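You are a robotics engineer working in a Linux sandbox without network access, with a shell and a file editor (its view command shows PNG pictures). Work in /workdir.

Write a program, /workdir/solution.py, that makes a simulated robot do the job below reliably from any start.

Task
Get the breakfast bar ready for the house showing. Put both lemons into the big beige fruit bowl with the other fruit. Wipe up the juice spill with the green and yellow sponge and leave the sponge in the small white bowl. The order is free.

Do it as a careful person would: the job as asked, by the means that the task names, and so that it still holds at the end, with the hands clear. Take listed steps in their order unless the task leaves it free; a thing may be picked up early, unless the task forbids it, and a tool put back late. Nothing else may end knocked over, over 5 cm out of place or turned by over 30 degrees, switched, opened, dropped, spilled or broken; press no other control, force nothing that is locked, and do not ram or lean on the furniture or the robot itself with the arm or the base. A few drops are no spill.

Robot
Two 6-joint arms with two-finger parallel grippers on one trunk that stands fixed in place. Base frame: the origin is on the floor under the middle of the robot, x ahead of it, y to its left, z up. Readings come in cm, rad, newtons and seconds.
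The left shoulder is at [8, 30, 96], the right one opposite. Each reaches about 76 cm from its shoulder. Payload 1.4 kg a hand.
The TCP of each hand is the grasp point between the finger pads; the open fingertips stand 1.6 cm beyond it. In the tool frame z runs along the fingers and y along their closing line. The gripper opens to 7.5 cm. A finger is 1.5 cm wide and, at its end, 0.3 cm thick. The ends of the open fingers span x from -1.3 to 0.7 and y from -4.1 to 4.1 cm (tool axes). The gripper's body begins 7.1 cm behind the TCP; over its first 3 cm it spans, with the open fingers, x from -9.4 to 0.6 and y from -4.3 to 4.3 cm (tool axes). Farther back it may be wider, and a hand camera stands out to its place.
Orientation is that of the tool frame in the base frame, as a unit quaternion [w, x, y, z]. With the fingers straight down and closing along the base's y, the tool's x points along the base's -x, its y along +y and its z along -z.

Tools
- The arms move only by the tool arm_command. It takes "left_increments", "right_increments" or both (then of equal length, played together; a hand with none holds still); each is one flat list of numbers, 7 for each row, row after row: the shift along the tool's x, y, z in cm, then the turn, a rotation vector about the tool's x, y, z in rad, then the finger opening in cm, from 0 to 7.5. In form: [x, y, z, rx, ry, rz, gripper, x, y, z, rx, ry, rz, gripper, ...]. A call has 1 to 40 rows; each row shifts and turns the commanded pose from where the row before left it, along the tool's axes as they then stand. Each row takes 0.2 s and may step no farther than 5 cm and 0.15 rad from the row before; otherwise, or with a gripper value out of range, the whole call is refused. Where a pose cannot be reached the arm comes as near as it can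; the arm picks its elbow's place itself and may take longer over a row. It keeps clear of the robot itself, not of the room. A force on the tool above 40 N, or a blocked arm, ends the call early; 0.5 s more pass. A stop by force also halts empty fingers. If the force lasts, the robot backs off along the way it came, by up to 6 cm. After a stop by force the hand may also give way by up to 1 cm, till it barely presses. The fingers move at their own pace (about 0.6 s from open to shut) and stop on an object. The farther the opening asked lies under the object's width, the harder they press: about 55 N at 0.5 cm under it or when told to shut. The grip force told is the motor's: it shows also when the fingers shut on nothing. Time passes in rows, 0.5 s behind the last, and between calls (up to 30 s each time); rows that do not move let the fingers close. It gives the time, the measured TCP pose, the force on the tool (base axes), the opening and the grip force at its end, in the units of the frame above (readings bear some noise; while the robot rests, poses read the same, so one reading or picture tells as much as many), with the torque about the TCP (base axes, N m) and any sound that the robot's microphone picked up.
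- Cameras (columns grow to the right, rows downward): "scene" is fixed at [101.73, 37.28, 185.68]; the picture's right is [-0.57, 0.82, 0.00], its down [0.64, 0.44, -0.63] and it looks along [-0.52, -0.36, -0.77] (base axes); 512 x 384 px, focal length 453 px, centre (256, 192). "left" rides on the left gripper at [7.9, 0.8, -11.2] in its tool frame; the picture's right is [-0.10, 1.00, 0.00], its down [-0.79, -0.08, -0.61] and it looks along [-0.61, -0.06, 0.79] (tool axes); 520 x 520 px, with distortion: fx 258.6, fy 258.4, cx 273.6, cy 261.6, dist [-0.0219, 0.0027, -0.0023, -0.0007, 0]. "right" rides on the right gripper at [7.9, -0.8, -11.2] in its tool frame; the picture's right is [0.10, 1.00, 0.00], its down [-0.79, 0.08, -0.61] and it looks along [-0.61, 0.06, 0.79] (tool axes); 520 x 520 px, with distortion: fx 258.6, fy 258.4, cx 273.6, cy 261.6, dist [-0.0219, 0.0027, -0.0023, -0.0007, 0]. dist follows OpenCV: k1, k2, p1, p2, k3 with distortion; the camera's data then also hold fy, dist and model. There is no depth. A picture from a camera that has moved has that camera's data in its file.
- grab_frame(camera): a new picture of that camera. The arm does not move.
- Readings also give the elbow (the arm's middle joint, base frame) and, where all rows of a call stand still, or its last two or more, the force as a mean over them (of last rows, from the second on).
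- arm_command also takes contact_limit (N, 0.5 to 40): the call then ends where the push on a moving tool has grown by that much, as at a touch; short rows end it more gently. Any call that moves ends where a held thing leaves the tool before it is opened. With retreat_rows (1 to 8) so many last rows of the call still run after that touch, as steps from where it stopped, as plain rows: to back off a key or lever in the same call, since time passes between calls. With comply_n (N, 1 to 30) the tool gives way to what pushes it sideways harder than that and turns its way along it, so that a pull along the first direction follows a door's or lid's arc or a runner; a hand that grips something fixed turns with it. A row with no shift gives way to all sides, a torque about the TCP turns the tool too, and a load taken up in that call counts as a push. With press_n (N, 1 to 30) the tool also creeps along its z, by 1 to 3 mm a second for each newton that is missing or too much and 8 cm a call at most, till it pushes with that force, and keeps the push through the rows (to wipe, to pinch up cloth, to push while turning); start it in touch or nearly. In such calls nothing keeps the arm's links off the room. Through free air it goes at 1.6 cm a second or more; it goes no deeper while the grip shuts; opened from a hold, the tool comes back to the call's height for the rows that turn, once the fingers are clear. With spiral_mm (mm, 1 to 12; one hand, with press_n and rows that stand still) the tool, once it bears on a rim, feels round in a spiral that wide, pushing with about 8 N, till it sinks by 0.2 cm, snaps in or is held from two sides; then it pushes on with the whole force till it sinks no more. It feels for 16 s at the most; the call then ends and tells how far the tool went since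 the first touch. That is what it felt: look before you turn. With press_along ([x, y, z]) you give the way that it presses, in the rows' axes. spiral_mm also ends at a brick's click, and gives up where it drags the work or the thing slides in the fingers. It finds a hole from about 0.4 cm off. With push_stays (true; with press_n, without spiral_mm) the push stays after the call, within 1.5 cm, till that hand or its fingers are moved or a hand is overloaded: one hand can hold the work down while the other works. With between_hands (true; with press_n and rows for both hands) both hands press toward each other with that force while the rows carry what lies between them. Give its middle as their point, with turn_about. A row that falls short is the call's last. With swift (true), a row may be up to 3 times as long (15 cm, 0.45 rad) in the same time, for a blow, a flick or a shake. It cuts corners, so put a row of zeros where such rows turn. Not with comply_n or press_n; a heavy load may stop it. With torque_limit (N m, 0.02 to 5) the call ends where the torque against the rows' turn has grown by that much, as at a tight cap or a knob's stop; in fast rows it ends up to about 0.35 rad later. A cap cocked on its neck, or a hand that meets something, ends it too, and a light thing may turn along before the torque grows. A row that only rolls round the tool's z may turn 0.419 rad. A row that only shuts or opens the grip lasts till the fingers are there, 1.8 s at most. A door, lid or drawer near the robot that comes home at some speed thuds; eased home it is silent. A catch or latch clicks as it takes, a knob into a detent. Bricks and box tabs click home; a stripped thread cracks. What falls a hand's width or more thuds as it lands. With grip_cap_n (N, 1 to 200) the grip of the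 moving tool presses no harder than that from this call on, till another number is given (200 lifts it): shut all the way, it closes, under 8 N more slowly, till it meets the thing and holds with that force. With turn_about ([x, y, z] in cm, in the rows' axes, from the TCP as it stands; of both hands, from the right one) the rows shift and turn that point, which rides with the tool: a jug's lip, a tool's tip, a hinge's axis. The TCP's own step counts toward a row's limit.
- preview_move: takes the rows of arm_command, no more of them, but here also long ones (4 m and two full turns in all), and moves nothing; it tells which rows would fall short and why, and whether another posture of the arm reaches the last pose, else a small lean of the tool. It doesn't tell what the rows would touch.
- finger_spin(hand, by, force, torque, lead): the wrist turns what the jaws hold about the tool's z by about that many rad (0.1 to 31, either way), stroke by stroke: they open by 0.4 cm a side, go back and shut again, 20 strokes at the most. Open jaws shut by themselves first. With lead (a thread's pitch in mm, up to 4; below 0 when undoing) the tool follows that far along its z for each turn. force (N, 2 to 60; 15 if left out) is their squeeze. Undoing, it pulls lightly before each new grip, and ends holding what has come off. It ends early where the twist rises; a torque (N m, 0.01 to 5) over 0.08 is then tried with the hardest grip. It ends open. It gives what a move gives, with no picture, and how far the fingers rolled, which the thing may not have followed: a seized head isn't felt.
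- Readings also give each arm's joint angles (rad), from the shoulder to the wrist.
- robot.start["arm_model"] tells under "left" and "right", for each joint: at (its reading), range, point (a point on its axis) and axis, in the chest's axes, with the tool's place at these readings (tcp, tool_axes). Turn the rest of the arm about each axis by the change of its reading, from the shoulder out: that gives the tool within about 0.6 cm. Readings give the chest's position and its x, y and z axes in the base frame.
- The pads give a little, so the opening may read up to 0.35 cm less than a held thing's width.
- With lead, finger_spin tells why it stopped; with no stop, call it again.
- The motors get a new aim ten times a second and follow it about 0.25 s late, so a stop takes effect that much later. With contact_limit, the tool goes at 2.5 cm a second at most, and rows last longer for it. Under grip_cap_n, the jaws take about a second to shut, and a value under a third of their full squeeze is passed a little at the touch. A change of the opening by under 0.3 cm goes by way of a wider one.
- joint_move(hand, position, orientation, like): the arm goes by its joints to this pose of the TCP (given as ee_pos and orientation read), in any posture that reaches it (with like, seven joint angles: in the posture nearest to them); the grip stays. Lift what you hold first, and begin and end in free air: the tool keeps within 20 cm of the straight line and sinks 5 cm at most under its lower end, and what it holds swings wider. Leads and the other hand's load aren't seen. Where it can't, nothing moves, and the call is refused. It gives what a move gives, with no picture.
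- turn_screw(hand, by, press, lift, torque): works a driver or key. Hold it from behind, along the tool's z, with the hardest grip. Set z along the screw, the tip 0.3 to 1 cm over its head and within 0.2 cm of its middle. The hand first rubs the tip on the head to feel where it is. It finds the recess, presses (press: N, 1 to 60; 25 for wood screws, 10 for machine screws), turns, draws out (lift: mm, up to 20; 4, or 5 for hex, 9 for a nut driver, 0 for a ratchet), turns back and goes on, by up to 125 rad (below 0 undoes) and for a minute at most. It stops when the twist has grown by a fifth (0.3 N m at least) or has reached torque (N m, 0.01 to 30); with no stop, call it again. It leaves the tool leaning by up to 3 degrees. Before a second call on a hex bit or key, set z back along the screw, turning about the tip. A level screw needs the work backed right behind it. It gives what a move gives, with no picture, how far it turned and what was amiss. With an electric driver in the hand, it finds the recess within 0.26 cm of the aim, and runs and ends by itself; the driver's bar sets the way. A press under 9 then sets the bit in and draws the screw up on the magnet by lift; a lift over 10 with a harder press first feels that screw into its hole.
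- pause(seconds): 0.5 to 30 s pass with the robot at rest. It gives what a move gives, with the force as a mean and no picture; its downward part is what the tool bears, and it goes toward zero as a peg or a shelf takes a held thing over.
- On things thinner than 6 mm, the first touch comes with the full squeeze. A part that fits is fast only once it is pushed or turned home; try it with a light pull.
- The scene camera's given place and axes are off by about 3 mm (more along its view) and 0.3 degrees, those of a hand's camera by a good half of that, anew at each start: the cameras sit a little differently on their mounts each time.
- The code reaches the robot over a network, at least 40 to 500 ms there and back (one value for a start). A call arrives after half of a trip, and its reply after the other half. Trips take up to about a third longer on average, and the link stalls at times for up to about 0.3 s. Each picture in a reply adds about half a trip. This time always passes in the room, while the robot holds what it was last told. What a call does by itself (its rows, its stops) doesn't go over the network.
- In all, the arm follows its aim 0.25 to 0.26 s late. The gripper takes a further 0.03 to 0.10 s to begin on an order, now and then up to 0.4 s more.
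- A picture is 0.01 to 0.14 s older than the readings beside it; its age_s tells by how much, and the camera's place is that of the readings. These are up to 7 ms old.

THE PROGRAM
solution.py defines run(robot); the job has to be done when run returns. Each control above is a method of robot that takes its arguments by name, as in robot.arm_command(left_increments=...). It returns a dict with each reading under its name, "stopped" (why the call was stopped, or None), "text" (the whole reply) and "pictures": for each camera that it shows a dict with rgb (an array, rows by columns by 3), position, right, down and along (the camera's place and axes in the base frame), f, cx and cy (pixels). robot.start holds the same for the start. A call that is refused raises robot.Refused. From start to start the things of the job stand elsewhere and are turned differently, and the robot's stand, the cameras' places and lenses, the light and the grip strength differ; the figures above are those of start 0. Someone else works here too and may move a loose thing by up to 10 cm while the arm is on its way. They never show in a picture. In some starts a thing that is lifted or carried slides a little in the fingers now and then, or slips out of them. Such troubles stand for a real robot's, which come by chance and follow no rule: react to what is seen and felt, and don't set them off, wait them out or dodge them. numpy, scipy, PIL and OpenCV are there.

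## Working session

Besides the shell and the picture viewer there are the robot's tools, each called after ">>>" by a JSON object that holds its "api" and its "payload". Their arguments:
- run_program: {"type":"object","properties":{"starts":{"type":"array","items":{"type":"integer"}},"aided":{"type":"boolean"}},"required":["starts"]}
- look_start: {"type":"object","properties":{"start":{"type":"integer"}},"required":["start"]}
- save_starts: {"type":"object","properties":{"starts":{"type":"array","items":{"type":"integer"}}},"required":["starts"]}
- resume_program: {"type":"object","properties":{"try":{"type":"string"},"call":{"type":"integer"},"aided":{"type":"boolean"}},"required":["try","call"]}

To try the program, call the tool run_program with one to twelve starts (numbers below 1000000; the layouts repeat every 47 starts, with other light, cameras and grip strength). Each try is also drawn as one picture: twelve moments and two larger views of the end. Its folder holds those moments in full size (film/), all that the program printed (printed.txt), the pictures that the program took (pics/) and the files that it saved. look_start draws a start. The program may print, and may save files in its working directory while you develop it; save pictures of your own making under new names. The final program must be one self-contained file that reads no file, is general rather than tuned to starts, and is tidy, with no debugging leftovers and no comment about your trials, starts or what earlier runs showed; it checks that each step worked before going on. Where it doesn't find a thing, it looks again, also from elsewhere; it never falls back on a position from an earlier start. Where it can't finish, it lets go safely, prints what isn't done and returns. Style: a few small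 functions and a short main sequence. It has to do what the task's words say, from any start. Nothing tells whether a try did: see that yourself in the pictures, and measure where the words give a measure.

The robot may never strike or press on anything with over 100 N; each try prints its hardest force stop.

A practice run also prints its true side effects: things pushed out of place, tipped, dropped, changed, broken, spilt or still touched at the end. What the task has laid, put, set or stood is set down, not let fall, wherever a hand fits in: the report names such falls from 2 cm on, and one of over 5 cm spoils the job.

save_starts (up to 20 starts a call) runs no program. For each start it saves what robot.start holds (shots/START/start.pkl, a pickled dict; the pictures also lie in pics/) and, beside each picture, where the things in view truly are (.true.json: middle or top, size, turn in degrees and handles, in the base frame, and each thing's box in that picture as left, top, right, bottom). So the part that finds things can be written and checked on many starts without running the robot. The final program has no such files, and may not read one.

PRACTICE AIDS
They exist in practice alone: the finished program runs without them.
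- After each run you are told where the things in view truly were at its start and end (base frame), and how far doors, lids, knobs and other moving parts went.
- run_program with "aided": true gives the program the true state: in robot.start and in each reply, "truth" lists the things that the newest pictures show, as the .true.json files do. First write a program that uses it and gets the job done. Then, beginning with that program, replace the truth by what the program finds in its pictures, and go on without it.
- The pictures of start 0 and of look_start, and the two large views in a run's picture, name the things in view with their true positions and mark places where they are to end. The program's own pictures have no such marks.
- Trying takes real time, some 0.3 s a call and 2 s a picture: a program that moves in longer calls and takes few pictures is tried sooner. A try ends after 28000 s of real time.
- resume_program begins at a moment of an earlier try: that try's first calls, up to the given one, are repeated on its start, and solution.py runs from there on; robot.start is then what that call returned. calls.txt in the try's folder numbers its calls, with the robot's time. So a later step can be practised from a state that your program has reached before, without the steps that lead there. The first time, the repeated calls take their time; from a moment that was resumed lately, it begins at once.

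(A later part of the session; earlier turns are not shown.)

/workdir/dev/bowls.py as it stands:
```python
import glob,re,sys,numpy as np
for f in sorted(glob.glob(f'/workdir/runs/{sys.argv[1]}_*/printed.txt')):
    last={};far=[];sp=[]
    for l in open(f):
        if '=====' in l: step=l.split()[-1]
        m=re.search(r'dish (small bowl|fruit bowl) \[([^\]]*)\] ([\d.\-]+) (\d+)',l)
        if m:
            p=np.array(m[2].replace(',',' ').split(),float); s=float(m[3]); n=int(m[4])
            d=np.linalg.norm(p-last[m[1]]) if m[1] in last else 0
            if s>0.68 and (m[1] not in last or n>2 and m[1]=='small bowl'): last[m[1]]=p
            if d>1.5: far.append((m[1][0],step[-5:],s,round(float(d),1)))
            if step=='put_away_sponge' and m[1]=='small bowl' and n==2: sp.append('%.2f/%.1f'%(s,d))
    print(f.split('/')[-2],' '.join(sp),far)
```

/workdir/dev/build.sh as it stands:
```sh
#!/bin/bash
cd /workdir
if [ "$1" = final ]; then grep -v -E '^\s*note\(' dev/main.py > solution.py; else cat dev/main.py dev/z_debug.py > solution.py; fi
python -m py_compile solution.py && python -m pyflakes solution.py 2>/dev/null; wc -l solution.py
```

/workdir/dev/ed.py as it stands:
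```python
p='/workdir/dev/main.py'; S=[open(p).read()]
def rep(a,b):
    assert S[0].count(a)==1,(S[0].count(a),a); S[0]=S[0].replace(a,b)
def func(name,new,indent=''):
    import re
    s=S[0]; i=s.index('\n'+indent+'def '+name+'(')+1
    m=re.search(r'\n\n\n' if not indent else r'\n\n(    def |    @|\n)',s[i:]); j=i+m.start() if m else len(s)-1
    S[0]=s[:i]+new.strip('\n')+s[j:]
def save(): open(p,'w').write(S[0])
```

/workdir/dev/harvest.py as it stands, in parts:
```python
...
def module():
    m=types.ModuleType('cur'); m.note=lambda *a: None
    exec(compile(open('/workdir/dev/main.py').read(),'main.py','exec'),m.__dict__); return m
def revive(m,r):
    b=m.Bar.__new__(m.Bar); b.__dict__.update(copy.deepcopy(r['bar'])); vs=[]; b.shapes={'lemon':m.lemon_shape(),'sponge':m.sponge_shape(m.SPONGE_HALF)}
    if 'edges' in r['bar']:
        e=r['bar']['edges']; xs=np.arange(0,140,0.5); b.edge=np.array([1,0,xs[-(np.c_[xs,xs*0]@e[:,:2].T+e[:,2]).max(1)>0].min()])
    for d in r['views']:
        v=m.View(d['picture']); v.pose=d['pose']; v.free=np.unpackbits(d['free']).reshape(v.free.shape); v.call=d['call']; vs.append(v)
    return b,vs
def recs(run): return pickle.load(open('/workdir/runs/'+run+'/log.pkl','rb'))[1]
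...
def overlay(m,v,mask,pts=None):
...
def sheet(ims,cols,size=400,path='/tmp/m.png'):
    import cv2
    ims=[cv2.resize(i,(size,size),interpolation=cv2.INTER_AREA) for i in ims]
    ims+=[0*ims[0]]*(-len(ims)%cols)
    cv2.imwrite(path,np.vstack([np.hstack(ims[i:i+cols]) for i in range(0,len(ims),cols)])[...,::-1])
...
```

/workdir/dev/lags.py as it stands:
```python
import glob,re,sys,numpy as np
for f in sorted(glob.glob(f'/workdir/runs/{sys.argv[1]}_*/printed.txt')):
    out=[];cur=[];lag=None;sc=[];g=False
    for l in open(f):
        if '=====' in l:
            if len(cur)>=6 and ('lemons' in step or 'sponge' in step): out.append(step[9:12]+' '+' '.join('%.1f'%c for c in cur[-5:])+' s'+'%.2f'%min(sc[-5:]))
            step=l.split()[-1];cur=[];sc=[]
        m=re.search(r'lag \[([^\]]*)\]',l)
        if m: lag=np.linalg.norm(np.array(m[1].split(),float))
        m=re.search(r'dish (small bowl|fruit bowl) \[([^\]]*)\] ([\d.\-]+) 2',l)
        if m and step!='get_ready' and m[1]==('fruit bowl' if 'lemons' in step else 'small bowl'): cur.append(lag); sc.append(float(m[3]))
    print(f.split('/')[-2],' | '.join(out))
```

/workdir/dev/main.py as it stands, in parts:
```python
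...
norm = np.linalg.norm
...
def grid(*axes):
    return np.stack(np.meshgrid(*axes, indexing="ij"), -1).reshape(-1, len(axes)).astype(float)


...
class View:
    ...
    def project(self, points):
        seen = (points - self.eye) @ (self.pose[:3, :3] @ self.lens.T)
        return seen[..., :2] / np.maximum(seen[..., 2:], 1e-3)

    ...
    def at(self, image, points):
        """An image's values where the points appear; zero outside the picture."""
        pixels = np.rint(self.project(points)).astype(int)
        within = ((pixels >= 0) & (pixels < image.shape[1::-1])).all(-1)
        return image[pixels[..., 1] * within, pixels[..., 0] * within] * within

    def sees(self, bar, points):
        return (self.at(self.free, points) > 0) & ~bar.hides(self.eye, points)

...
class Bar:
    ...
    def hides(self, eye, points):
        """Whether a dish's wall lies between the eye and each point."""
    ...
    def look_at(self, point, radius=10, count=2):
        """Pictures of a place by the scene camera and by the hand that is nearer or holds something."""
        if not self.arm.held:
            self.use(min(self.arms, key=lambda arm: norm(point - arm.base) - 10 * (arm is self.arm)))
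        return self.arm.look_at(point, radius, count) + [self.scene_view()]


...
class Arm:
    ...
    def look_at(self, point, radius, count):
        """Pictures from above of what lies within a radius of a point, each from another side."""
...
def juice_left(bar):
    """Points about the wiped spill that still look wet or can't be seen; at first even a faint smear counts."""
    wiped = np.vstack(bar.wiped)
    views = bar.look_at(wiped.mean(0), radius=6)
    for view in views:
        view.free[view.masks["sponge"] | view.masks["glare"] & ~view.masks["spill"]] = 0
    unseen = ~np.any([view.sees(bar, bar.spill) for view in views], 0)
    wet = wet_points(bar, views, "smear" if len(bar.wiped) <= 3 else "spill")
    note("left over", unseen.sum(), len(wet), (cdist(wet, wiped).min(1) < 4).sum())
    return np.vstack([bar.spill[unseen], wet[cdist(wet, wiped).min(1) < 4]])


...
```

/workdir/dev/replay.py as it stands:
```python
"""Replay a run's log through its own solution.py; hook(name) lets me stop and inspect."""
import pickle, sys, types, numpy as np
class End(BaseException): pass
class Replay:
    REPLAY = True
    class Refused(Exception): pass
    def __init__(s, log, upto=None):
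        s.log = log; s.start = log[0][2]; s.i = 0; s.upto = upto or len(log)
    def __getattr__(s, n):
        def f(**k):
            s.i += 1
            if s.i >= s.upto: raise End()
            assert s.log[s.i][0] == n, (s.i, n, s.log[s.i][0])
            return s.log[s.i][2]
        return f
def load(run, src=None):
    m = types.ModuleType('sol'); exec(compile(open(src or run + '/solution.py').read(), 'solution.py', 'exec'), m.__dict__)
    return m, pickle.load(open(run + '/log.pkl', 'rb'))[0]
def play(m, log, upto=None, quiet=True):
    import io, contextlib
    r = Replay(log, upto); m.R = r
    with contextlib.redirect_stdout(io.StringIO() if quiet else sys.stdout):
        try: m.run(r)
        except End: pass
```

>>> {"api": "run_program", "payload": {"starts": [114803,557566,734630,195335,857963,31362,193411,154772,223974,276561,85285,413329]}}

```text
start 114803: the program ran to its end; ended at 454 s after 253 calls; force stops 0; side effects: none; picture: runs/041_start114803/film.png
truly, at the start (base frame, cm): lemon middle [45.2, 33.7, 96.2], turned 63.0 degrees; fruit bowl middle [57.0, 1.0, 100.5], turned 90.0 degrees; lemon middle [54.5, 31.8, 95.8], turned 140.0 degrees; sponge middle [37.9, -28.4, 94.1]; cereal bowl middle [56.2, -44.3, 95.9], turned -60.0 degrees; side plate middle [51.0, 31.0, 93.5], turned 90.0 degrees
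truly, at the end (base frame, cm): lemon middle [46.7, 8.5, 104.0], turned 26.0 degrees; fruit bowl middle [57.0, 1.0, 100.5], turned 89.0 degrees; lemon middle [45.0, -0.4, 103.0], turned 139.0 degrees; sponge middle [56.3, -44.3, 96.5]; cereal bowl middle [56.2, -44.3, 95.9], turned -60.0 degrees; side plate middle [51.0, 31.0, 93.5], turned 90.0 degrees; orange middle [53.2, 10.2, 101.6], turned -50.0 degrees; orange middle [49.2, -5.6, 101.7], turned 21.0 degrees; apple middle [49.5, 3.8, 100.0], turned -155.0 degrees; orange middle [56.0, 5.4, 97.7], turned 88.0 degrees; apple middle [57.9, -7.0, 99.6], turned -101.0 degrees

start 557566: the program ran to its end; ended at 676 s after 301 calls; force stops 0; side effects: none; picture: runs/041_start557566/film.png
truly, at the start (base frame, cm): lemon middle [45.2, 43.7, 96.2], turned 63.0 degrees; fruit bowl middle [57.0, 11.0, 100.5], turned 90.0 degrees; lemon middle [54.5, 41.8, 95.8], turned 140.0 degrees; sponge middle [43.0, -13.0, 94.1]; cereal bowl middle [45.9, -40.7, 95.9], turned -175.0 degrees; side plate middle [51.0, 41.0, 93.5], turned 90.0 degrees; orange middle [52.8, 20.1, 101.6], turned -53.0 degrees; apple middle [49.3, 13.7, 100.0], turned -152.0 degrees; orange middle [55.9, 15.4, 97.7], turned 90.0 degrees
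truly, at the end (base frame, cm): lemon middle [46.6, 18.4, 104.4], turned 43.0 degrees; fruit bowl middle [57.0, 11.0, 100.5], turned 90.0 degrees; lemon middle [57.0, 11.2, 102.5], turned 67.0 degrees; sponge middle [45.9, -40.6, 96.5]; cereal bowl middle [45.9, -40.7, 95.9], turned -175.0 degrees; side plate middle [51.0, 41.0, 93.5], turned 90.0 degrees; orange middle [52.9, 20.2, 101.6], turned -52.0 degrees; apple middle [49.3, 13.8, 100.0], turned -152.0 degrees; orange middle [56.0, 15.4, 97.7], turned 90.0 degrees; orange middle [49.1, 4.5, 101.8], turned 22.0 degrees; orange middle [53.5, 8.5, 97.5], turned 132.0 degrees; apple middle [63.0, 16.3, 99.4], turned -51.0 degrees; orange middle [60.8, 9.4, 97.6], turned 166.0 degrees; apple middle [57.9, 3.1, 99.6], turned -100.0 degrees

start 734630: the program ran to its end; ended at 554 s after 284 calls; force stops 0; side effects: none; picture: runs/041_start734630/film.png
truly, at the start (base frame, cm): lemon middle [55.2, 33.7, 96.2], turned 63.0 degrees; fruit bowl middle [67.0, 1.0, 100.5], turned 90.0 degrees; lemon middle [64.5, 31.8, 95.8], turned 140.0 degrees; sponge middle [53.0, -23.0, 94.1]; cereal bowl middle [50.8, -35.9, 95.9], turned 97.0 degrees; side plate middle [61.0, 31.0, 93.5], turned 90.0 degrees; orange middle [59.2, -5.5, 101.8], turned 22.0 degrees; orange middle [62.8, 10.1, 101.6], turned -53.0 degrees; apple middle [59.3, 3.7, 100.0], turned -152.0 degrees; orange middle [65.9, 5.4, 97.7], turned 90.0 degrees; orange middle [63.5, -1.5, 97.5], turned 132.0 degrees
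truly, at the end (base frame, cm): lemon middle [56.7, 8.4, 104.3], turned 69.0 degrees; fruit bowl middle [67.0, 1.0, 100.5], turned 90.0 degrees; lemon middle [55.3, -0.1, 103.2], turned 98.0 degrees; sponge middle [51.0, -35.7, 96.6]; cereal bowl middle [50.8, -35.9, 95.9], turned 97.0 degrees; side plate middle [61.0, 31.0, 93.5], turned 90.0 degrees; orange middle [63.3, 10.3, 101.6], turned -48.0 degrees; orange middle [59.2, -5.6, 101.7], turned 21.0 degrees

start 195335: the program ran to its end; ended at 442 s after 255 calls; force stops 0; side effects: none; picture: runs/041_start195335/film.png
truly, at the start (base frame, cm): lemon middle [60.2, 33.7, 96.2], turned 63.0 degrees; fruit bowl middle [72.0, 1.0, 100.5], turned 90.0 degrees; lemon middle [69.5, 31.8, 95.8], turned 140.0 degrees; sponge middle [53.9, -23.4, 94.1]; cereal bowl middle [61.8, -46.7, 95.9], turned 113.0 degrees; orange middle [64.2, -5.5, 101.8], turned 22.0 degrees; orange middle [68.5, -1.5, 97.5], turned 132.0 degrees; side plate middle [66.0, 31.0, 93.5], turned 90.0 degrees; apple middle [72.9, -6.9, 99.6], turned -100.0 degrees; apple middle [64.3, 3.7, 100.0], turned -152.0 degrees
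truly, at the end (base frame, cm): lemon middle [61.7, 7.9, 104.6], turned 95.0 degrees; fruit bowl middle [72.0, 1.0, 100.5], turned 90.0 degrees; lemon middle [60.1, -0.2, 103.2], turned 97.0 degrees; sponge middle [62.0, -46.9, 96.6]; cereal bowl middle [61.8, -46.7, 95.9], turned 113.0 degrees; side plate middle [66.0, 31.0, 93.5], turned 90.0 degrees

start 857963: the program ran to its end; ended at 503 s after 285 calls; force stops 0; side effects: none; picture: runs/041_start857963/film.png
truly, at the start (base frame, cm): lemon middle [55.2, 33.7, 96.2], turned 63.0 degrees; fruit bowl middle [67.0, 1.0, 100.5], turned 90.0 degrees; lemon middle [64.5, 31.8, 95.8], turned 140.0 degrees; sponge middle [50.1, -24.6, 94.1]; cereal bowl middle [55.6, -40.6, 95.9], turned -87.0 degrees; side plate middle [61.0, 31.0, 93.5], turned 90.0 degrees; orange middle [59.2, -5.5, 101.8], turned 22.0 degrees; orange middle [62.8, 10.1, 101.6], turned -53.0 degrees; apple middle [59.3, 3.7, 100.0], turned -152.0 degrees; orange middle [65.9, 5.4, 97.7], turned 90.0 degrees; orange middle [63.5, -1.5, 97.5], turned 132.0 degrees
truly, at the end (base frame, cm): lemon middle [56.5, 8.3, 104.2], turned 44.0 degrees; fruit bowl middle [67.0, 1.0, 100.5], turned 90.0 degrees; lemon middle [55.1, -0.3, 103.1], turned 100.0 degrees; sponge middle [55.6, -40.7, 96.6]; cereal bowl middle [55.6, -40.6, 95.9], turned -87.0 degrees; side plate middle [61.0, 31.0, 93.5], turned 90.0 degrees; orange middle [63.0, 10.2, 101.6], turned -50.0 degrees; orange middle [59.2, -5.6, 101.7], turned 21.0 degrees

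start 31362: the program ran to its end; ended at 488 s after 257 calls; force stops 0; side effects: none; picture: runs/041_start31362/film.png
truly, at the start (base frame, cm): lemon middle [45.2, 33.7, 96.2], turned 63.0 degrees; fruit bowl middle [57.0, 1.0, 100.5], turned 90.0 degrees; lemon middle [54.5, 31.8, 95.8], turned 140.0 degrees; sponge middle [41.1, -24.3, 94.1]; cereal bowl middle [58.8, -41.8, 95.9], turned 88.0 degrees; side plate middle [51.0, 31.0, 93.5], turned 90.0 degrees; orange middle [52.8, 10.1, 101.6], turned -53.0 degrees
truly, at the end (base frame, cm): lemon middle [46.6, 8.4, 104.0], turned 41.0 degrees; fruit bowl middle [57.0, 1.0, 100.5], turned 90.0 degrees; lemon middle [45.0, -0.3, 102.9], turned 131.0 degrees; sponge middle [59.0, -41.6, 96.5]; cereal bowl middle [58.8, -41.8, 95.9], turned 88.0 degrees; side plate middle [51.0, 31.0, 93.5], turned 90.0 degrees; orange middle [53.2, 10.3, 101.6], turned -49.0 degrees; orange middle [49.2, -5.5, 101.7], turned 21.0 degrees; apple middle [49.5, 3.8, 100.0], turned -154.0 degrees; apple middle [58.0, -6.9, 99.6], turned -100.0 degrees; orange middle [56.0, 5.4, 97.7], turned 87.0 degrees; orange middle [53.5, -1.6, 97.5], turned 132.0 degrees

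start 193411: the program ran to its end; ended at 411 s after 256 calls; force stops 0; side effects: none; picture: runs/041_start193411/film.png
truly, at the start (base frame, cm): lemon middle [55.2, 43.7, 96.2], turned 63.0 degrees; fruit bowl middle [67.0, 11.0, 100.5], turned 90.0 degrees; lemon middle [64.5, 41.8, 95.8], turned 140.0 degrees; sponge middle [50.2, -23.1, 94.1]; cereal bowl middle [58.9, -42.7, 95.9], turned -134.0 degrees; side plate middle [61.0, 41.0, 93.5], turned 90.0 degrees
truly, at the end (base frame, cm): lemon middle [55.0, 9.5, 103.1], turned 62.0 degrees; fruit bowl middle [67.0, 11.0, 100.5], turned 90.0 degrees; lemon middle [57.0, 18.5, 104.4], turned 67.0 degrees; sponge middle [59.1, -42.7, 96.5]; cereal bowl middle [58.9, -42.7, 95.9], turned -134.0 degrees; side plate middle [61.0, 41.0, 93.5], turned 90.0 degrees; orange middle [63.0, 20.2, 101.6], turned -50.0 degrees; apple middle [59.5, 13.8, 100.0], turned -153.0 degrees; orange middle [66.0, 15.4, 97.7], turned 90.0 degrees; orange middle [59.3, 4.4, 101.8], turned 22.0 degrees

start 154772: the program ran to its end; ended at 468 s after 263 calls; force stops 0; side effects: lemon was let fall 2 cm into its place; picture: runs/041_start154772/film.png
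truly, at the start (base frame, cm): lemon middle [55.2, 33.7, 96.2], turned 63.0 degrees; fruit bowl middle [67.0, 1.0, 100.5], turned 90.0 degrees; lemon middle [64.5, 31.8, 95.8], turned 140.0 degrees; sponge middle [55.9, -25.3, 94.1]; cereal bowl middle [57.1, -43.1, 95.9], turned 53.0 degrees; side plate middle [61.0, 31.0, 93.5], turned 90.0 degrees; orange middle [59.2, -5.5, 101.8], turned 22.0 degrees; orange middle [63.5, -1.5, 97.5], turned 132.0 degrees
truly, at the end (base frame, cm): lemon middle [56.3, 7.8, 104.6], turned 77.0 degrees; fruit bowl middle [67.0, 1.0, 100.5], turned 90.0 degrees; lemon middle [55.2, -0.3, 103.4], turned 97.0 degrees; sponge middle [57.3, -43.1, 96.5]; cereal bowl middle [57.1, -43.1, 95.9], turned 53.0 degrees; side plate middle [61.0, 31.0, 93.5], turned 90.0 degrees; orange middle [62.9, 10.1, 101.6], turned -52.0 degrees; orange middle [59.2, -5.6, 101.8], turned 21.0 degrees; apple middle [59.4, 3.8, 100.0], turned -152.0 degrees

start 223974: the program ran to its end; ended at 450 s after 255 calls; force stops 0; side effects: none; picture: runs/041_start223974/film.png
truly, at the start (base frame, cm): lemon middle [55.2, 28.7, 96.2], turned 63.0 degrees; fruit bowl middle [67.0, -4.0, 100.5], turned 90.0 degrees; lemon middle [64.5, 26.8, 95.8], turned 140.0 degrees; sponge middle [49.0, -29.7, 94.1]; cereal bowl middle [51.9, -48.5, 95.9], turned -135.0 degrees; side plate middle [61.0, 26.0, 93.5], turned 90.0 degrees; orange middle [59.2, -10.5, 101.8], turned 22.0 degrees; orange middle [63.5, -6.5, 97.5], turned 132.0 degrees; apple middle [59.3, -1.3, 100.0], turned -152.0 degrees; orange middle [62.8, 5.1, 101.6], turned -53.0 degrees; apple middle [67.9, -11.9, 99.6], turned -100.0 degrees
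truly, at the end (base frame, cm): lemon middle [57.1, 2.9, 104.9], turned 67.0 degrees; fruit bowl middle [67.0, -4.0, 100.5], turned 90.0 degrees; lemon middle [55.2, -5.1, 103.3], turned 79.0 degrees; sponge middle [52.1, -48.6, 96.5]; cereal bowl middle [51.9, -48.5, 95.9], turned -135.0 degrees; side plate middle [61.0, 26.0, 93.5], turned 90.0 degrees; orange middle [59.2, -10.6, 101.7], turned 21.0 degrees

start 276561: the program ran to its end; ended at 511 s after 252 calls; force stops 0; side effects: none; picture: runs/041_start276561/film.png
truly, at the start (base frame, cm): lemon middle [45.2, 33.7, 96.2], turned 63.0 degrees; fruit bowl middle [57.0, 1.0, 100.5], turned 90.0 degrees; lemon middle [54.5, 31.8, 95.8], turned 140.0 degrees; sponge middle [41.1, -24.3, 94.1]; cereal bowl middle [58.8, -41.8, 95.9], turned 88.0 degrees; side plate middle [51.0, 31.0, 93.5], turned 90.0 degrees; orange middle [52.8, 10.1, 101.6], turned -53.0 degrees
truly, at the end (base frame, cm): lemon middle [46.6, 8.4, 104.0], turned 40.0 degrees; fruit bowl middle [57.0, 1.0, 100.5], turned 90.0 degrees; lemon middle [45.0, -0.3, 102.9], turned 131.0 degrees; sponge middle [59.0, -41.9, 96.6]; cereal bowl middle [58.8, -41.8, 95.9], turned 88.0 degrees; side plate middle [51.0, 31.0, 93.5], turned 90.0 degrees; orange middle [53.2, 10.3, 101.6], turned -49.0 degrees; orange middle [49.2, -5.5, 101.7], turned 21.0 degrees; apple middle [49.5, 3.8, 99.9], turned -154.0 degrees; apple middle [58.0, -6.9, 99.6], turned -100.0 degrees; orange middle [56.0, 5.4, 97.7], turned 88.0 degrees; orange middle [53.5, -1.6, 97.5], turned 132.0 degrees

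start 85285: the program ran to its end; ended at 609 s after 322 calls; force stops 0; side effects: none; picture: runs/041_start85285/film.png
truly, at the start (base frame, cm): lemon middle [55.2, 43.7, 96.2], turned 63.0 degrees; fruit bowl middle [67.0, 11.0, 100.5], turned 90.0 degrees; lemon middle [64.5, 41.8, 95.8], turned 140.0 degrees; sponge middle [52.6, -16.7, 94.1]; cereal bowl middle [59.0, -36.7, 95.9], turned 77.0 degrees; side plate middle [61.0, 41.0, 93.5], turned 90.0 degrees
truly, at the end (base frame, cm): lemon middle [56.6, 18.5, 104.1], turned 45.0 degrees; fruit bowl middle [67.0, 11.0, 100.5], turned 90.0 degrees; lemon middle [55.0, 9.6, 102.9], turned 128.0 degrees; sponge middle [59.1, -36.8, 96.5]; cereal bowl middle [59.0, -36.7, 95.9], turned 77.0 degrees; side plate middle [61.0, 41.0, 93.5], turned 90.0 degrees; orange middle [63.1, 20.3, 101.6], turned -49.0 degrees; apple middle [59.5, 13.8, 100.0], turned -153.0 degrees; orange middle [66.0, 15.4, 97.7], turned 89.0 degrees; orange middle [59.2, 4.4, 101.8], turned 21.0 degrees

start 413329: the program ran to its end; ended at 1136 s after 509 calls; force stops 0; side effects: none; picture: runs/041_start413329/film.png
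truly, at the start (base frame, cm): lemon middle [55.2, 28.7, 96.2], turned 63.0 degrees; fruit bowl middle [67.0, -4.0, 100.5], turned 90.0 degrees; lemon middle [64.5, 26.8, 95.8], turned 140.0 degrees; sponge middle [51.4, -32.9, 94.1]; cereal bowl middle [56.0, -54.3, 95.9], turned -5.0 degrees; side plate middle [61.0, 26.0, 93.5], turned 90.0 degrees; orange middle [59.2, -10.5, 101.8], turned 22.0 degrees; orange middle [63.5, -6.5, 97.5], turned 132.0 degrees; apple middle [59.3, -1.3, 100.0], turned -152.0 degrees; orange middle [62.8, 5.1, 101.6], turned -53.0 degrees; apple middle [67.9, -11.9, 99.6], turned -100.0 degrees
truly, at the end (base frame, cm): lemon middle [57.0, 3.0, 104.7], turned 67.0 degrees; fruit bowl middle [67.0, -4.0, 100.5], turned 90.0 degrees; lemon middle [55.1, -5.0, 103.2], turned 60.0 degrees; sponge middle [56.3, -54.4, 96.6]; cereal bowl middle [56.0, -54.3, 95.9], turned -5.0 degrees; side plate middle [61.0, 26.0, 93.5], turned 90.0 degrees; orange middle [59.2, -10.6, 101.7], turned 22.0 degrees
```

```bash
cd /workdir; for d in runs/041_*; do echo $d $(grep -E "Trouble|NOT DONE|left over" $d/printed.txt | tr '\n' ';'); done; python dev/lags.py 041; python dev/bowls.py 041 | sed 's/ [0-9.]*\/[0-9.]*//g' | grep -v '\[\]'; grep -E "=====|Trouble|spill [0-9]|strokes|left over" runs/041_start413329/printed.txt | cut -c1-220; python dev/endview.py 041
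```

```text
runs/041_start114803 left over 0 0 0;
runs/041_start154772 left over 0 2 0;
runs/041_start193411 left over 0 0 0;
runs/041_start195335 left over 0 0 0;
runs/041_start223974 left over 0 2 0;
runs/041_start276561 left over 0 2 0;
runs/041_start31362 left over 0 0 0;
runs/041_start413329 left over 14 0 0; left over 13 0 0; left over 11 0 0; left over 11 0 0; left over 11 0 0; left over 10 0 0; left over 9 0 0; left over 9 0 0; left over 9 0 0; left over 9 0 0; left over 6 0 0;NOT DONE: spill wiped up;
runs/041_start557566 left over 17 20 0; left over 5 18 0; left over 0 26 0;
runs/041_start734630 left over 0 7 6; left over 0 0 0;
runs/041_start85285 Trouble: the spill cannot be reached with this hold; left over 0 0 0;
runs/041_start857963 left over 0 21 21; left over 0 1 1;
041_start114803 lem 1.0 0.2 0.1 0.1 0.1 s0.84 | lem 0.8 0.2 0.1 0.1 0.3 s0.85
041_start154772 lem 1.1 0.4 0.1 0.3 0.2 s0.89 | lem 0.4 0.2 0.2 0.2 0.1 s0.92
041_start193411 lem 1.1 0.2 0.1 0.1 0.1 s0.93 | lem 0.6 0.2 0.2 0.1 0.1 s0.86
041_start195335 lem 1.5 0.2 0.1 0.2 0.3 s0.82 | lem 0.7 0.2 0.0 0.2 0.2 s0.80
041_start223974 lem 1.2 0.4 0.1 0.1 0.1 s0.86 | lem 0.7 0.2 0.1 0.3 0.2 s0.66
041_start276561 lem 1.3 0.2 0.1 0.1 0.1 s0.90 | lem 0.8 0.2 0.1 0.3 0.2 s0.94
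041_start31362 lem 1.1 0.3 0.1 0.2 0.1 s0.89 | lem 0.8 0.2 0.2 0.3 0.4 s0.89
041_start413329 lem 1.5 0.2 0.3 0.2 0.1 s0.77 | lem 0.7 0.2 0.4 0.1 0.2 s0.76
041_start557566 lem 1.0 0.1 0.1 0.1 0.1 s0.90 | lem 0.9 0.2 0.1 0.2 0.1 s0.82
041_start734630 lem 1.0 0.1 0.2 0.3 0.2 s0.91 | lem 0.4 0.1 0.4 0.2 0.2 s0.84
041_start85285 lem 1.1 0.1 0.2 0.2 0.1 s0.89 | lem 0.8 0.3 0.1 0.2 0.1 s0.92
041_start857963 lem 1.7 0.2 0.6 0.2 0.1 s0.93 | lem 0.6 1.0 0.3 0.2 0.1 s0.95
041_start114803 [('s', 'spill', 0.37, 8.1)]
041_start193411 [('f', 'emons', 0.86, 1.8)]
    ===== get_ready
    spill 630 [array([ 66.35, -29.82,  92.5 ])] [7.8 9.6 0. ]
    ===== put_away_lemons
    ===== put_away_lemons
    ===== put_away_lemons
    ===== free_hands
    ===== wipe_up_spill
    spill 629 [array([ 66.34, -29.8 ,  92.5 ])] [8.1 9.6 0. ]
    strokes 0.8 0.72 [-0.3   0.95  0.  ] [[-2.3,-6.6],[1.0,-5.6],[1.3,-4.0],[1.8,-0.9],[0.4,-1.3],[-3.6,-2.6],[-4.6,0.8],[-1.1,1.1],[1.8,1.3],[-0.8,2.7],[-3.9,3.2],[-6.8,3.0]]
    ===== wipe_up_spill
    left over 14 0 0
    strokes 0.8 0.56 [-0.17  0.99  0.  ] [[-2.4,-2.5],[-0.5,-1.5],[-0.5,-1.5],[-0.8,0.6],[-1.5,0.5],[-4.3,-0.0]]
    ===== wipe_up_spill
    left over 13 0 0
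    strokes 0.8 0.58 [-0.17  0.99  0.  ] [[-2.4,-2.5],[-0.5,-1.5],[-0.5,-1.5],[-0.8,0.6],[-1.5,0.5],[-4.3,-0.0]]
    ===== wipe_up_spill
    left over 11 0 0
    strokes 0.8 0.62 [-0.17  0.99  0.  ] [[-2.4,-2.5],[-1.0,-2.3],[-0.6,-0.8],[-0.8,0.6],[-1.5,0.5],[-4.3,-0.0]]
    ===== wipe_up_spill
    left over 11 0 0
    strokes 0.8 0.69 [-0.17  0.99  0.  ] [[-2.4,-2.5],[-1.0,-2.3],[-0.7,-0.1],[-0.8,0.6],[-1.5,0.5],[-4.3,-0.0]]
    ===== wipe_up_spill
    left over 11 0 0
    strokes 0.8 0.69 [-0.17  0.99  0.  ] [[-2.4,-2.5],[-1.0,-2.3],[-0.7,-0.1],[-0.8,0.6],[-1.5,0.5],[-4.3,-0.0]]
    ===== wipe_up_spill
    left over 10 0 0
    strokes 0.8 0.69 [-0.17  0.99  0.  ] [[-2.4,-2.5],[-1.0,-2.3],[-0.7,-0.1],[-0.8,0.6],[-1.5,0.5],[-4.3,-0.0]]
    ===== wipe_up_spill
    left over 9 0 0
    strokes 0.8 0.65 [-0.17  0.99  0.  ] [[-2.4,-2.5],[-1.0,-2.3],[-0.7,-0.1],[-0.8,0.6],[-1.5,0.5],[-4.3,-0.0]]
    ===== wipe_up_spill
    left over 9 0 0
    strokes 0.8 0.65 [-0.17  0.99  0.  ] [[-2.4,-2.5],[-1.0,-2.3],[-0.7,-0.1],[-0.8,0.6],[-1.5,0.5],[-4.3,-0.0]]
    ===== wipe_up_spill
    left over 9 0 0
    strokes 0.8 0.66 [-0.17  0.99  0.  ] [[-2.4,-2.5],[-1.0,-2.3],[-0.7,-0.1],[-0.8,0.6],[-1.5,0.5],[-4.3,-0.0]]
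    ===== wipe_up_spill
    left over 9 0 0
    strokes 0.8 0.66 [-0.17  0.99  0.  ] [[-2.4,-2.5],[-1.0,-2.3],[-0.7,-0.1],[-0.8,0.6],[-1.5,0.5],[-4.3,-0.0]]
    ===== wipe_up_spill
    left over 6 0 0
    strokes 0.8 0.77 [-0.02  1.    0.  ] [[-2.8,-2.2],[-0.7,-2.1],[-0.7,-2.1],[-0.7,-0.0],[-0.7,-0.0],[-4.9,0.6]]
    ===== put_away_sponge
    ===== put_away_sponge
    ===== free_hands
```

View /tmp/m.png

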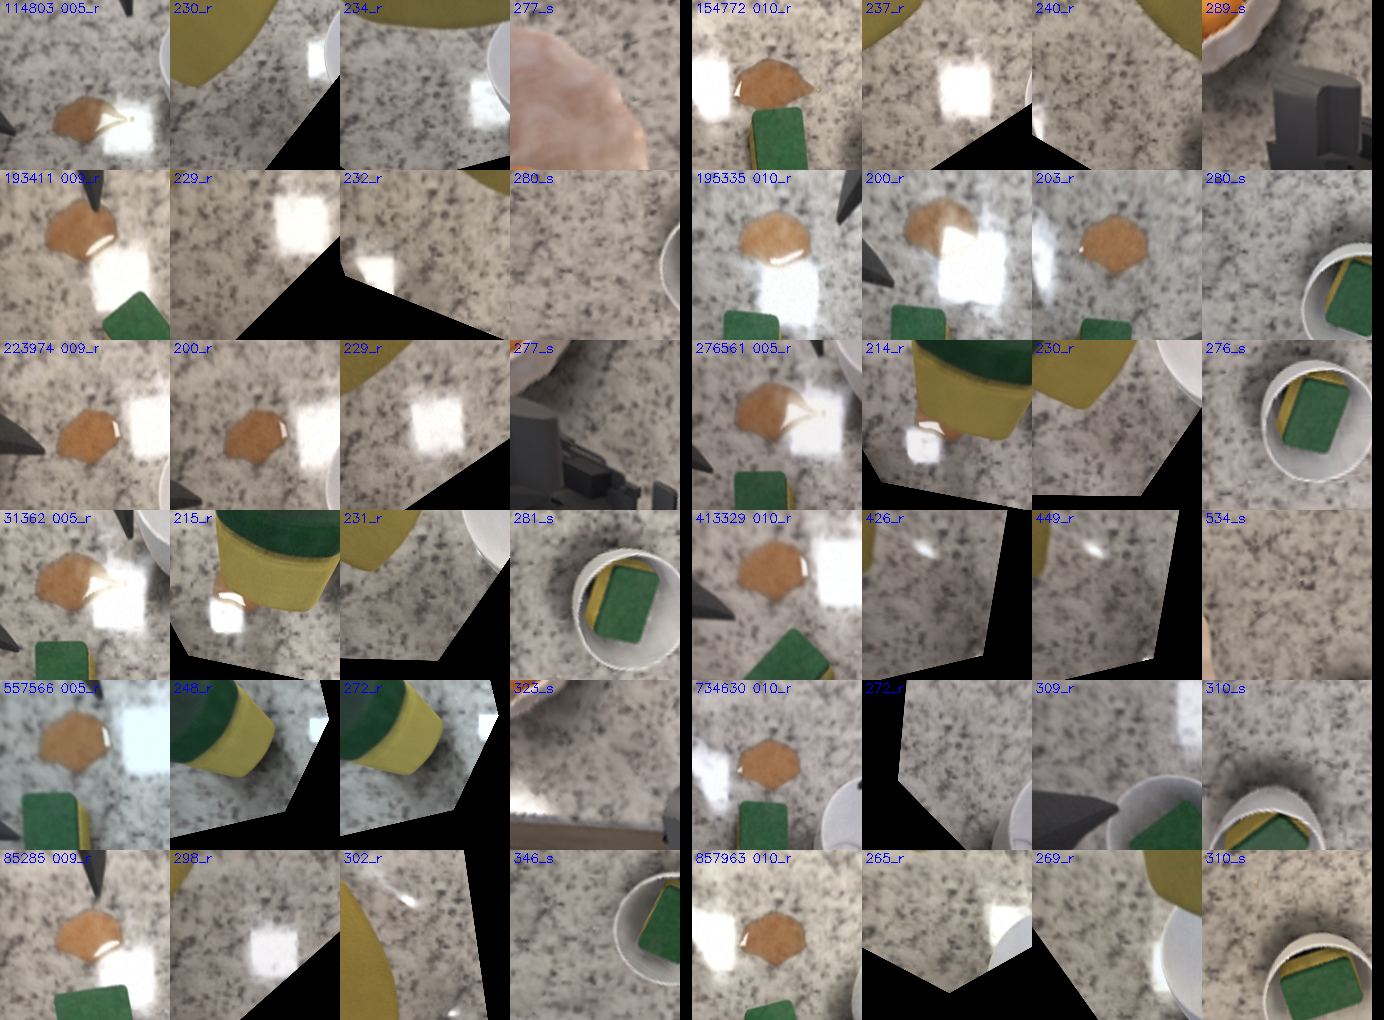

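```bash
cd /workdir; python - <<'EOF'
import sys; sys.path.insert(0,'/workdir/dev')
from harvest import *
m=module(); ims=[]
for run,k in (('041_start413329',3),('041_start557566',2)):
    r=[r for r in recs(run) if r['fn']=='wet_points'][k]
    b,vs=revive(m,r)
    un=b.spill[~np.any([v.sees(b,b.spill) for v in vs],0)]
    print(run,un.mean(0),b.dishes,[(v.eye,(v.at(v.free,un)>0).mean(),b.hides(v.eye,un).mean()) for v in vs])
    ims+=[overlay(m,v,'smear',un) for v in vs]
sheet(ims,3,420)
EOF
```

```text
041_start413329 [ 69.11 -28.66  92.5 ] {'fruit bowl': array([66.6, -4. , 92.5]), 'small bowl': array([ 55.8, -54.4,  92.5]), 'plate': array([60.6, 26. , 92.5])} [(array([ 40.38, -34.94, 115.63]), np.float64(0.0), np.float64(0.0)), (array([ 53.63, -48.51, 108.09]), np.float64(0.0), np.float64(0.0)), (array([102.47,  37.15, 190.3 ]), np.float64(1.0), np.float64(1.0))]
041_start557566 [ 57.99 -10.62  92.5 ] {'fruit bowl': array([56.8, 11.6, 92.5]), 'small bowl': array([ 46. , -40.4,  92.5]), 'plate': array([51. , 41.2, 92.5])} [(array([ 45.39, -28.47, 112.19]), np.float64(0.0), np.float64(0.0)), (array([ 38.89, -11.49, 112.91]), np.float64(0.0), np.float64(0.0)), (array([ 11.2 , -54.92, 193.07]), np.float64(0.0), np.float64(0.0))]
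```

View /tmp/m.png

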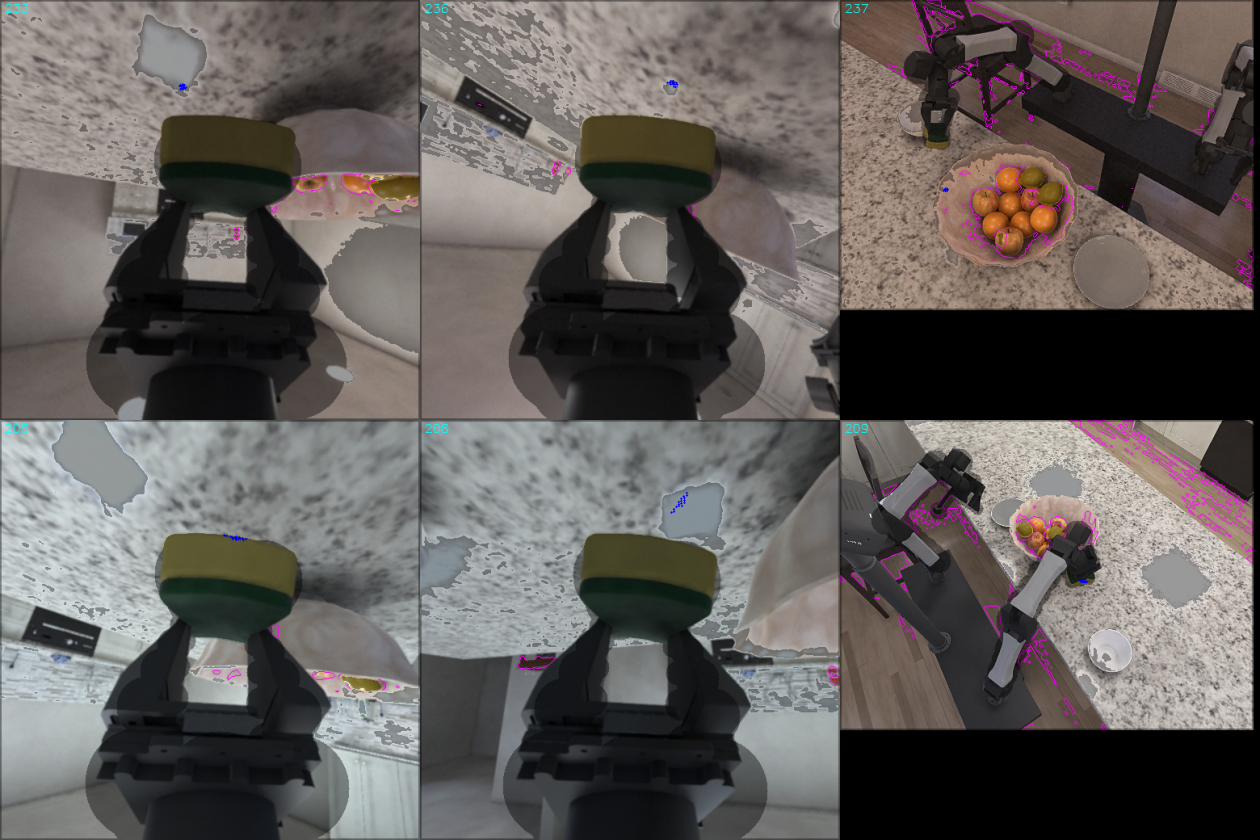

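```bash
cd /workdir; python - <<'EOF'
import sys; sys.path.insert(0,'/workdir/dev')
from harvest import *
import cv2
m=module(); ims=[]; seen=set(); eyes=[]
for r in recs('041_start413329'):
    if r['bar']['call']<170: continue
    ds=[d for d in r['views'] if d['call'] not in seen and d['pose'][2,3]<150]
    if not ds: continue
    b,vs=revive(m,dict(r,views=ds))
    for v in vs:
        seen.add(v.call)
        if not v.at(np.ones_like(v.free),np.array([[69.1,-28.7,92.5]]))[0]: continue
        if v.call>225 and any(np.linalg.norm(v.eye-e)<2 for e in eyes): continue
        if v.call>225: eyes.append(v.eye)
        g=m.grid(np.linspace(77,57,300),np.linspace(-20,-40,300),[92.5]).reshape(300,300,3)
        im=cv2.remap(v.rgb,v.project(g).astype(np.float32),None,cv2.INTER_CUBIC)
        cv2.circle(im,(int(8.7*15),int(7.9*15)),25,(0,0,255),1); cv2.putText(im,str(v.call),(5,15),0,0.5,(0,255,255)); ims.append(im)
print(len(ims)); sheet(ims[:2]+ims[-10:],6,260)
EOF
```

```text
20
```

View /tmp/m.png

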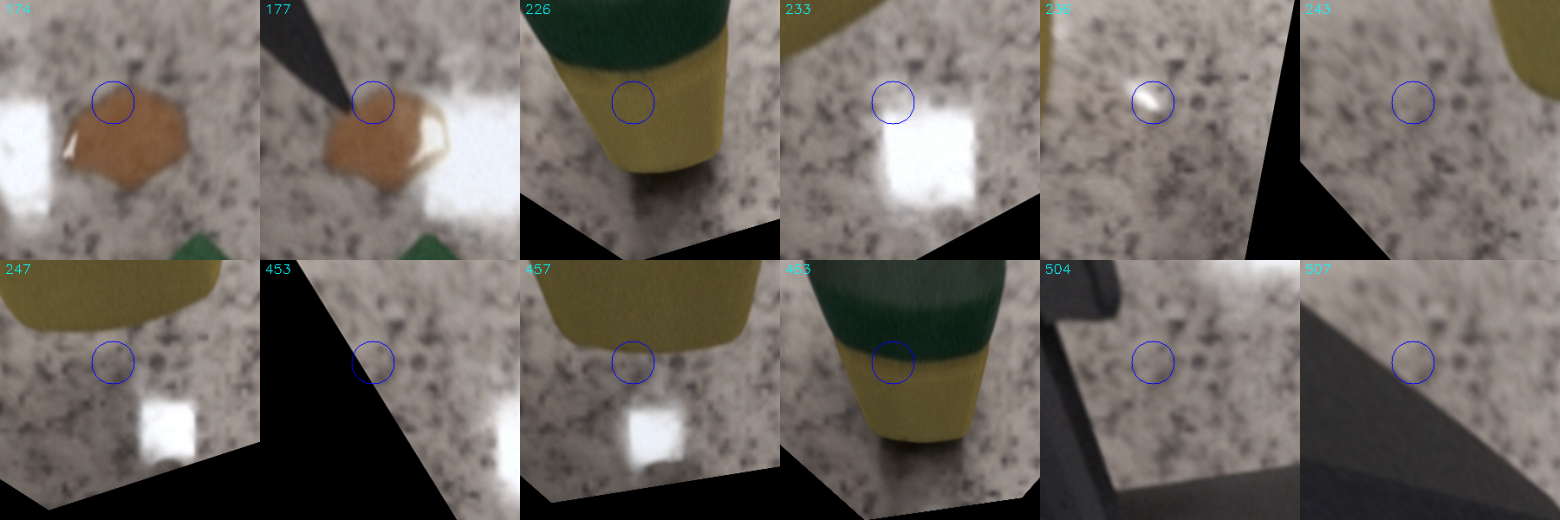

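```bash
cd /workdir/dev; cat > /tmp/e.py <<'EOF'
from ed import *
rep('''    views = bar.look_at(wiped.mean(0), radius=6)
    for view in views:
        view.free[view.masks["sponge"] | view.masks["glare"] & ~view.masks["spill"]] = 0
    unseen = ~np.any([view.sees(bar, bar.spill) for view in views], 0)
''', '''    for count in (2, 5):
        views = bar.look_at(wiped.mean(0), radius=6, count=count)
        for view in views:
            view.free[view.masks["sponge"] | view.masks["glare"] & ~view.masks["spill"]] = 0
        unseen = ~np.any([view.sees(bar, bar.spill) for view in views], 0)
        if not unseen.any():
            break
''')
save()
EOF
PYTHONPATH=. python /tmp/e.py; ./build.sh; cd ..; awk '/put_away_lemons/{n++} n>=1 && n<=2' runs/041_start154772/printed.txt | awk '/hollows/{p=1} /=====/{p=0} p' | grep -E "hollows|plan|hold|o=6|true" | grep -B3 -E "plan|hold|n=1 .*o=6" | cut -c1-170
```

```text
1237 solution.py
    hollows [[-10.8, 7.2, 12.6], [-12.5, -0.8, 11.4], [1.2, 10.5, 8.8], [-0.2, -0.2, 10.3], [-4.8, -11.0, 10.7], [9.5, 0.0, 7.5], [6.8, -6.8, 7.6]]
    plan 3.03 3.78 [ 56.33   7.54 105.83] y [0.24 0.96 0.16] z [ 0.78 -0.09 -0.62] gap 0.5
    q [-0.58  0.43  0.77  0.96  0.34  0.1 ] true [ 51.44   8.18 115.81] lag [-0.57  0.12  0.97]
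    hold [-0.35  0.   -0.11] [-0.18 -0.08  0.01]
--
    q [-0.53  0.47  1.01  0.71  0.31  0.12] true [ 55.18   7.74 108.97] lag [-0.04  0.11  0.53]
    q [-0.53  0.47  1.02  0.7   0.31  0.12] true [ 55.33   7.65 108.62] lag [ 0.09 -0.    0.2 ]
    q [-0.52  0.48  1.09  0.61  0.3   0.11] true [ 56.3    7.47 106.23] lag [-0.04 -0.03  0.2 ]
#86 l n=1 t=156.6 [56.35, 5.99, 108.14] F[-1.6, 0.7, -0.3] o=6.32 g=0.5 
--
#88 l n=7 t=160.7 [53.56, 6.27, 114.14] F[5.2, -2.2, 3.8] o=6.32 g=0.0 
    q [-0.55  0.48  0.85  0.86  0.32  0.12] true [ 53.71   7.71 112.29] lag [ 0.4  -0.16 -0.05]
    hollows [[-12.5, -0.8, 11.4], [1.8, 10.8, 9.1], [-0.2, 0.5, 10.0], [-4.5, -11.0, 10.6], [9.5, 0.0, 7.5], [7.0, -6.8, 7.7]]
    plan 2.77 4.81 [ 54.39   0.26 105.12] y [ 0.27  0.94 -0.19] z [ 0.69 -0.33 -0.64] gap 0.18
    q [-0.59  0.49  0.74  0.94  0.13  0.38] true [ 50.41   2.26 113.89] lag [-0.14  0.19 -0.29]
    hold [-0.53 -0.   -0.05] [-0.39  0.23  0.07]
--
    q [-0.57  0.5   1.    0.67  0.08  0.4 ] true [ 53.39   0.71 107.62] lag [-0.05 -0.03  0.06]
    q [-0.57  0.5   1.06  0.58  0.08  0.39] true [ 54.3    0.2  106.61] lag [-0.09 -0.09  1.31]
    q [-0.57  0.52  1.06  0.58  0.08  0.39] true [ 54.48   0.21 105.43] lag [ 0.1  -0.06 -0.14]
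#147 l n=1 t=258.4 [54.17, -1.23, 107.88] F[-3.2, 0.4, -1.7] o=6.45 g=0.4 
#148 pause t=260.0 o=6.45 g=0.2 o=7.5 g=0.1
#149 l n=7 t=262.1 [51.92, 0.1, 112.88] F[-1.2, 0.5, -3.5] o=6.45 g=0.0 
    q [-0.57  0.49  0.89  0.8   0.08  0.39] true [ 52.3    1.45 110.75] lag [ 0.58 -0.11 -0.9 ]
#150 l n=1 t=263.0 [51.33, 0.4, 114.3] F[-6.5, 3.7, -6.6] o=6.45 g=0.0 
```

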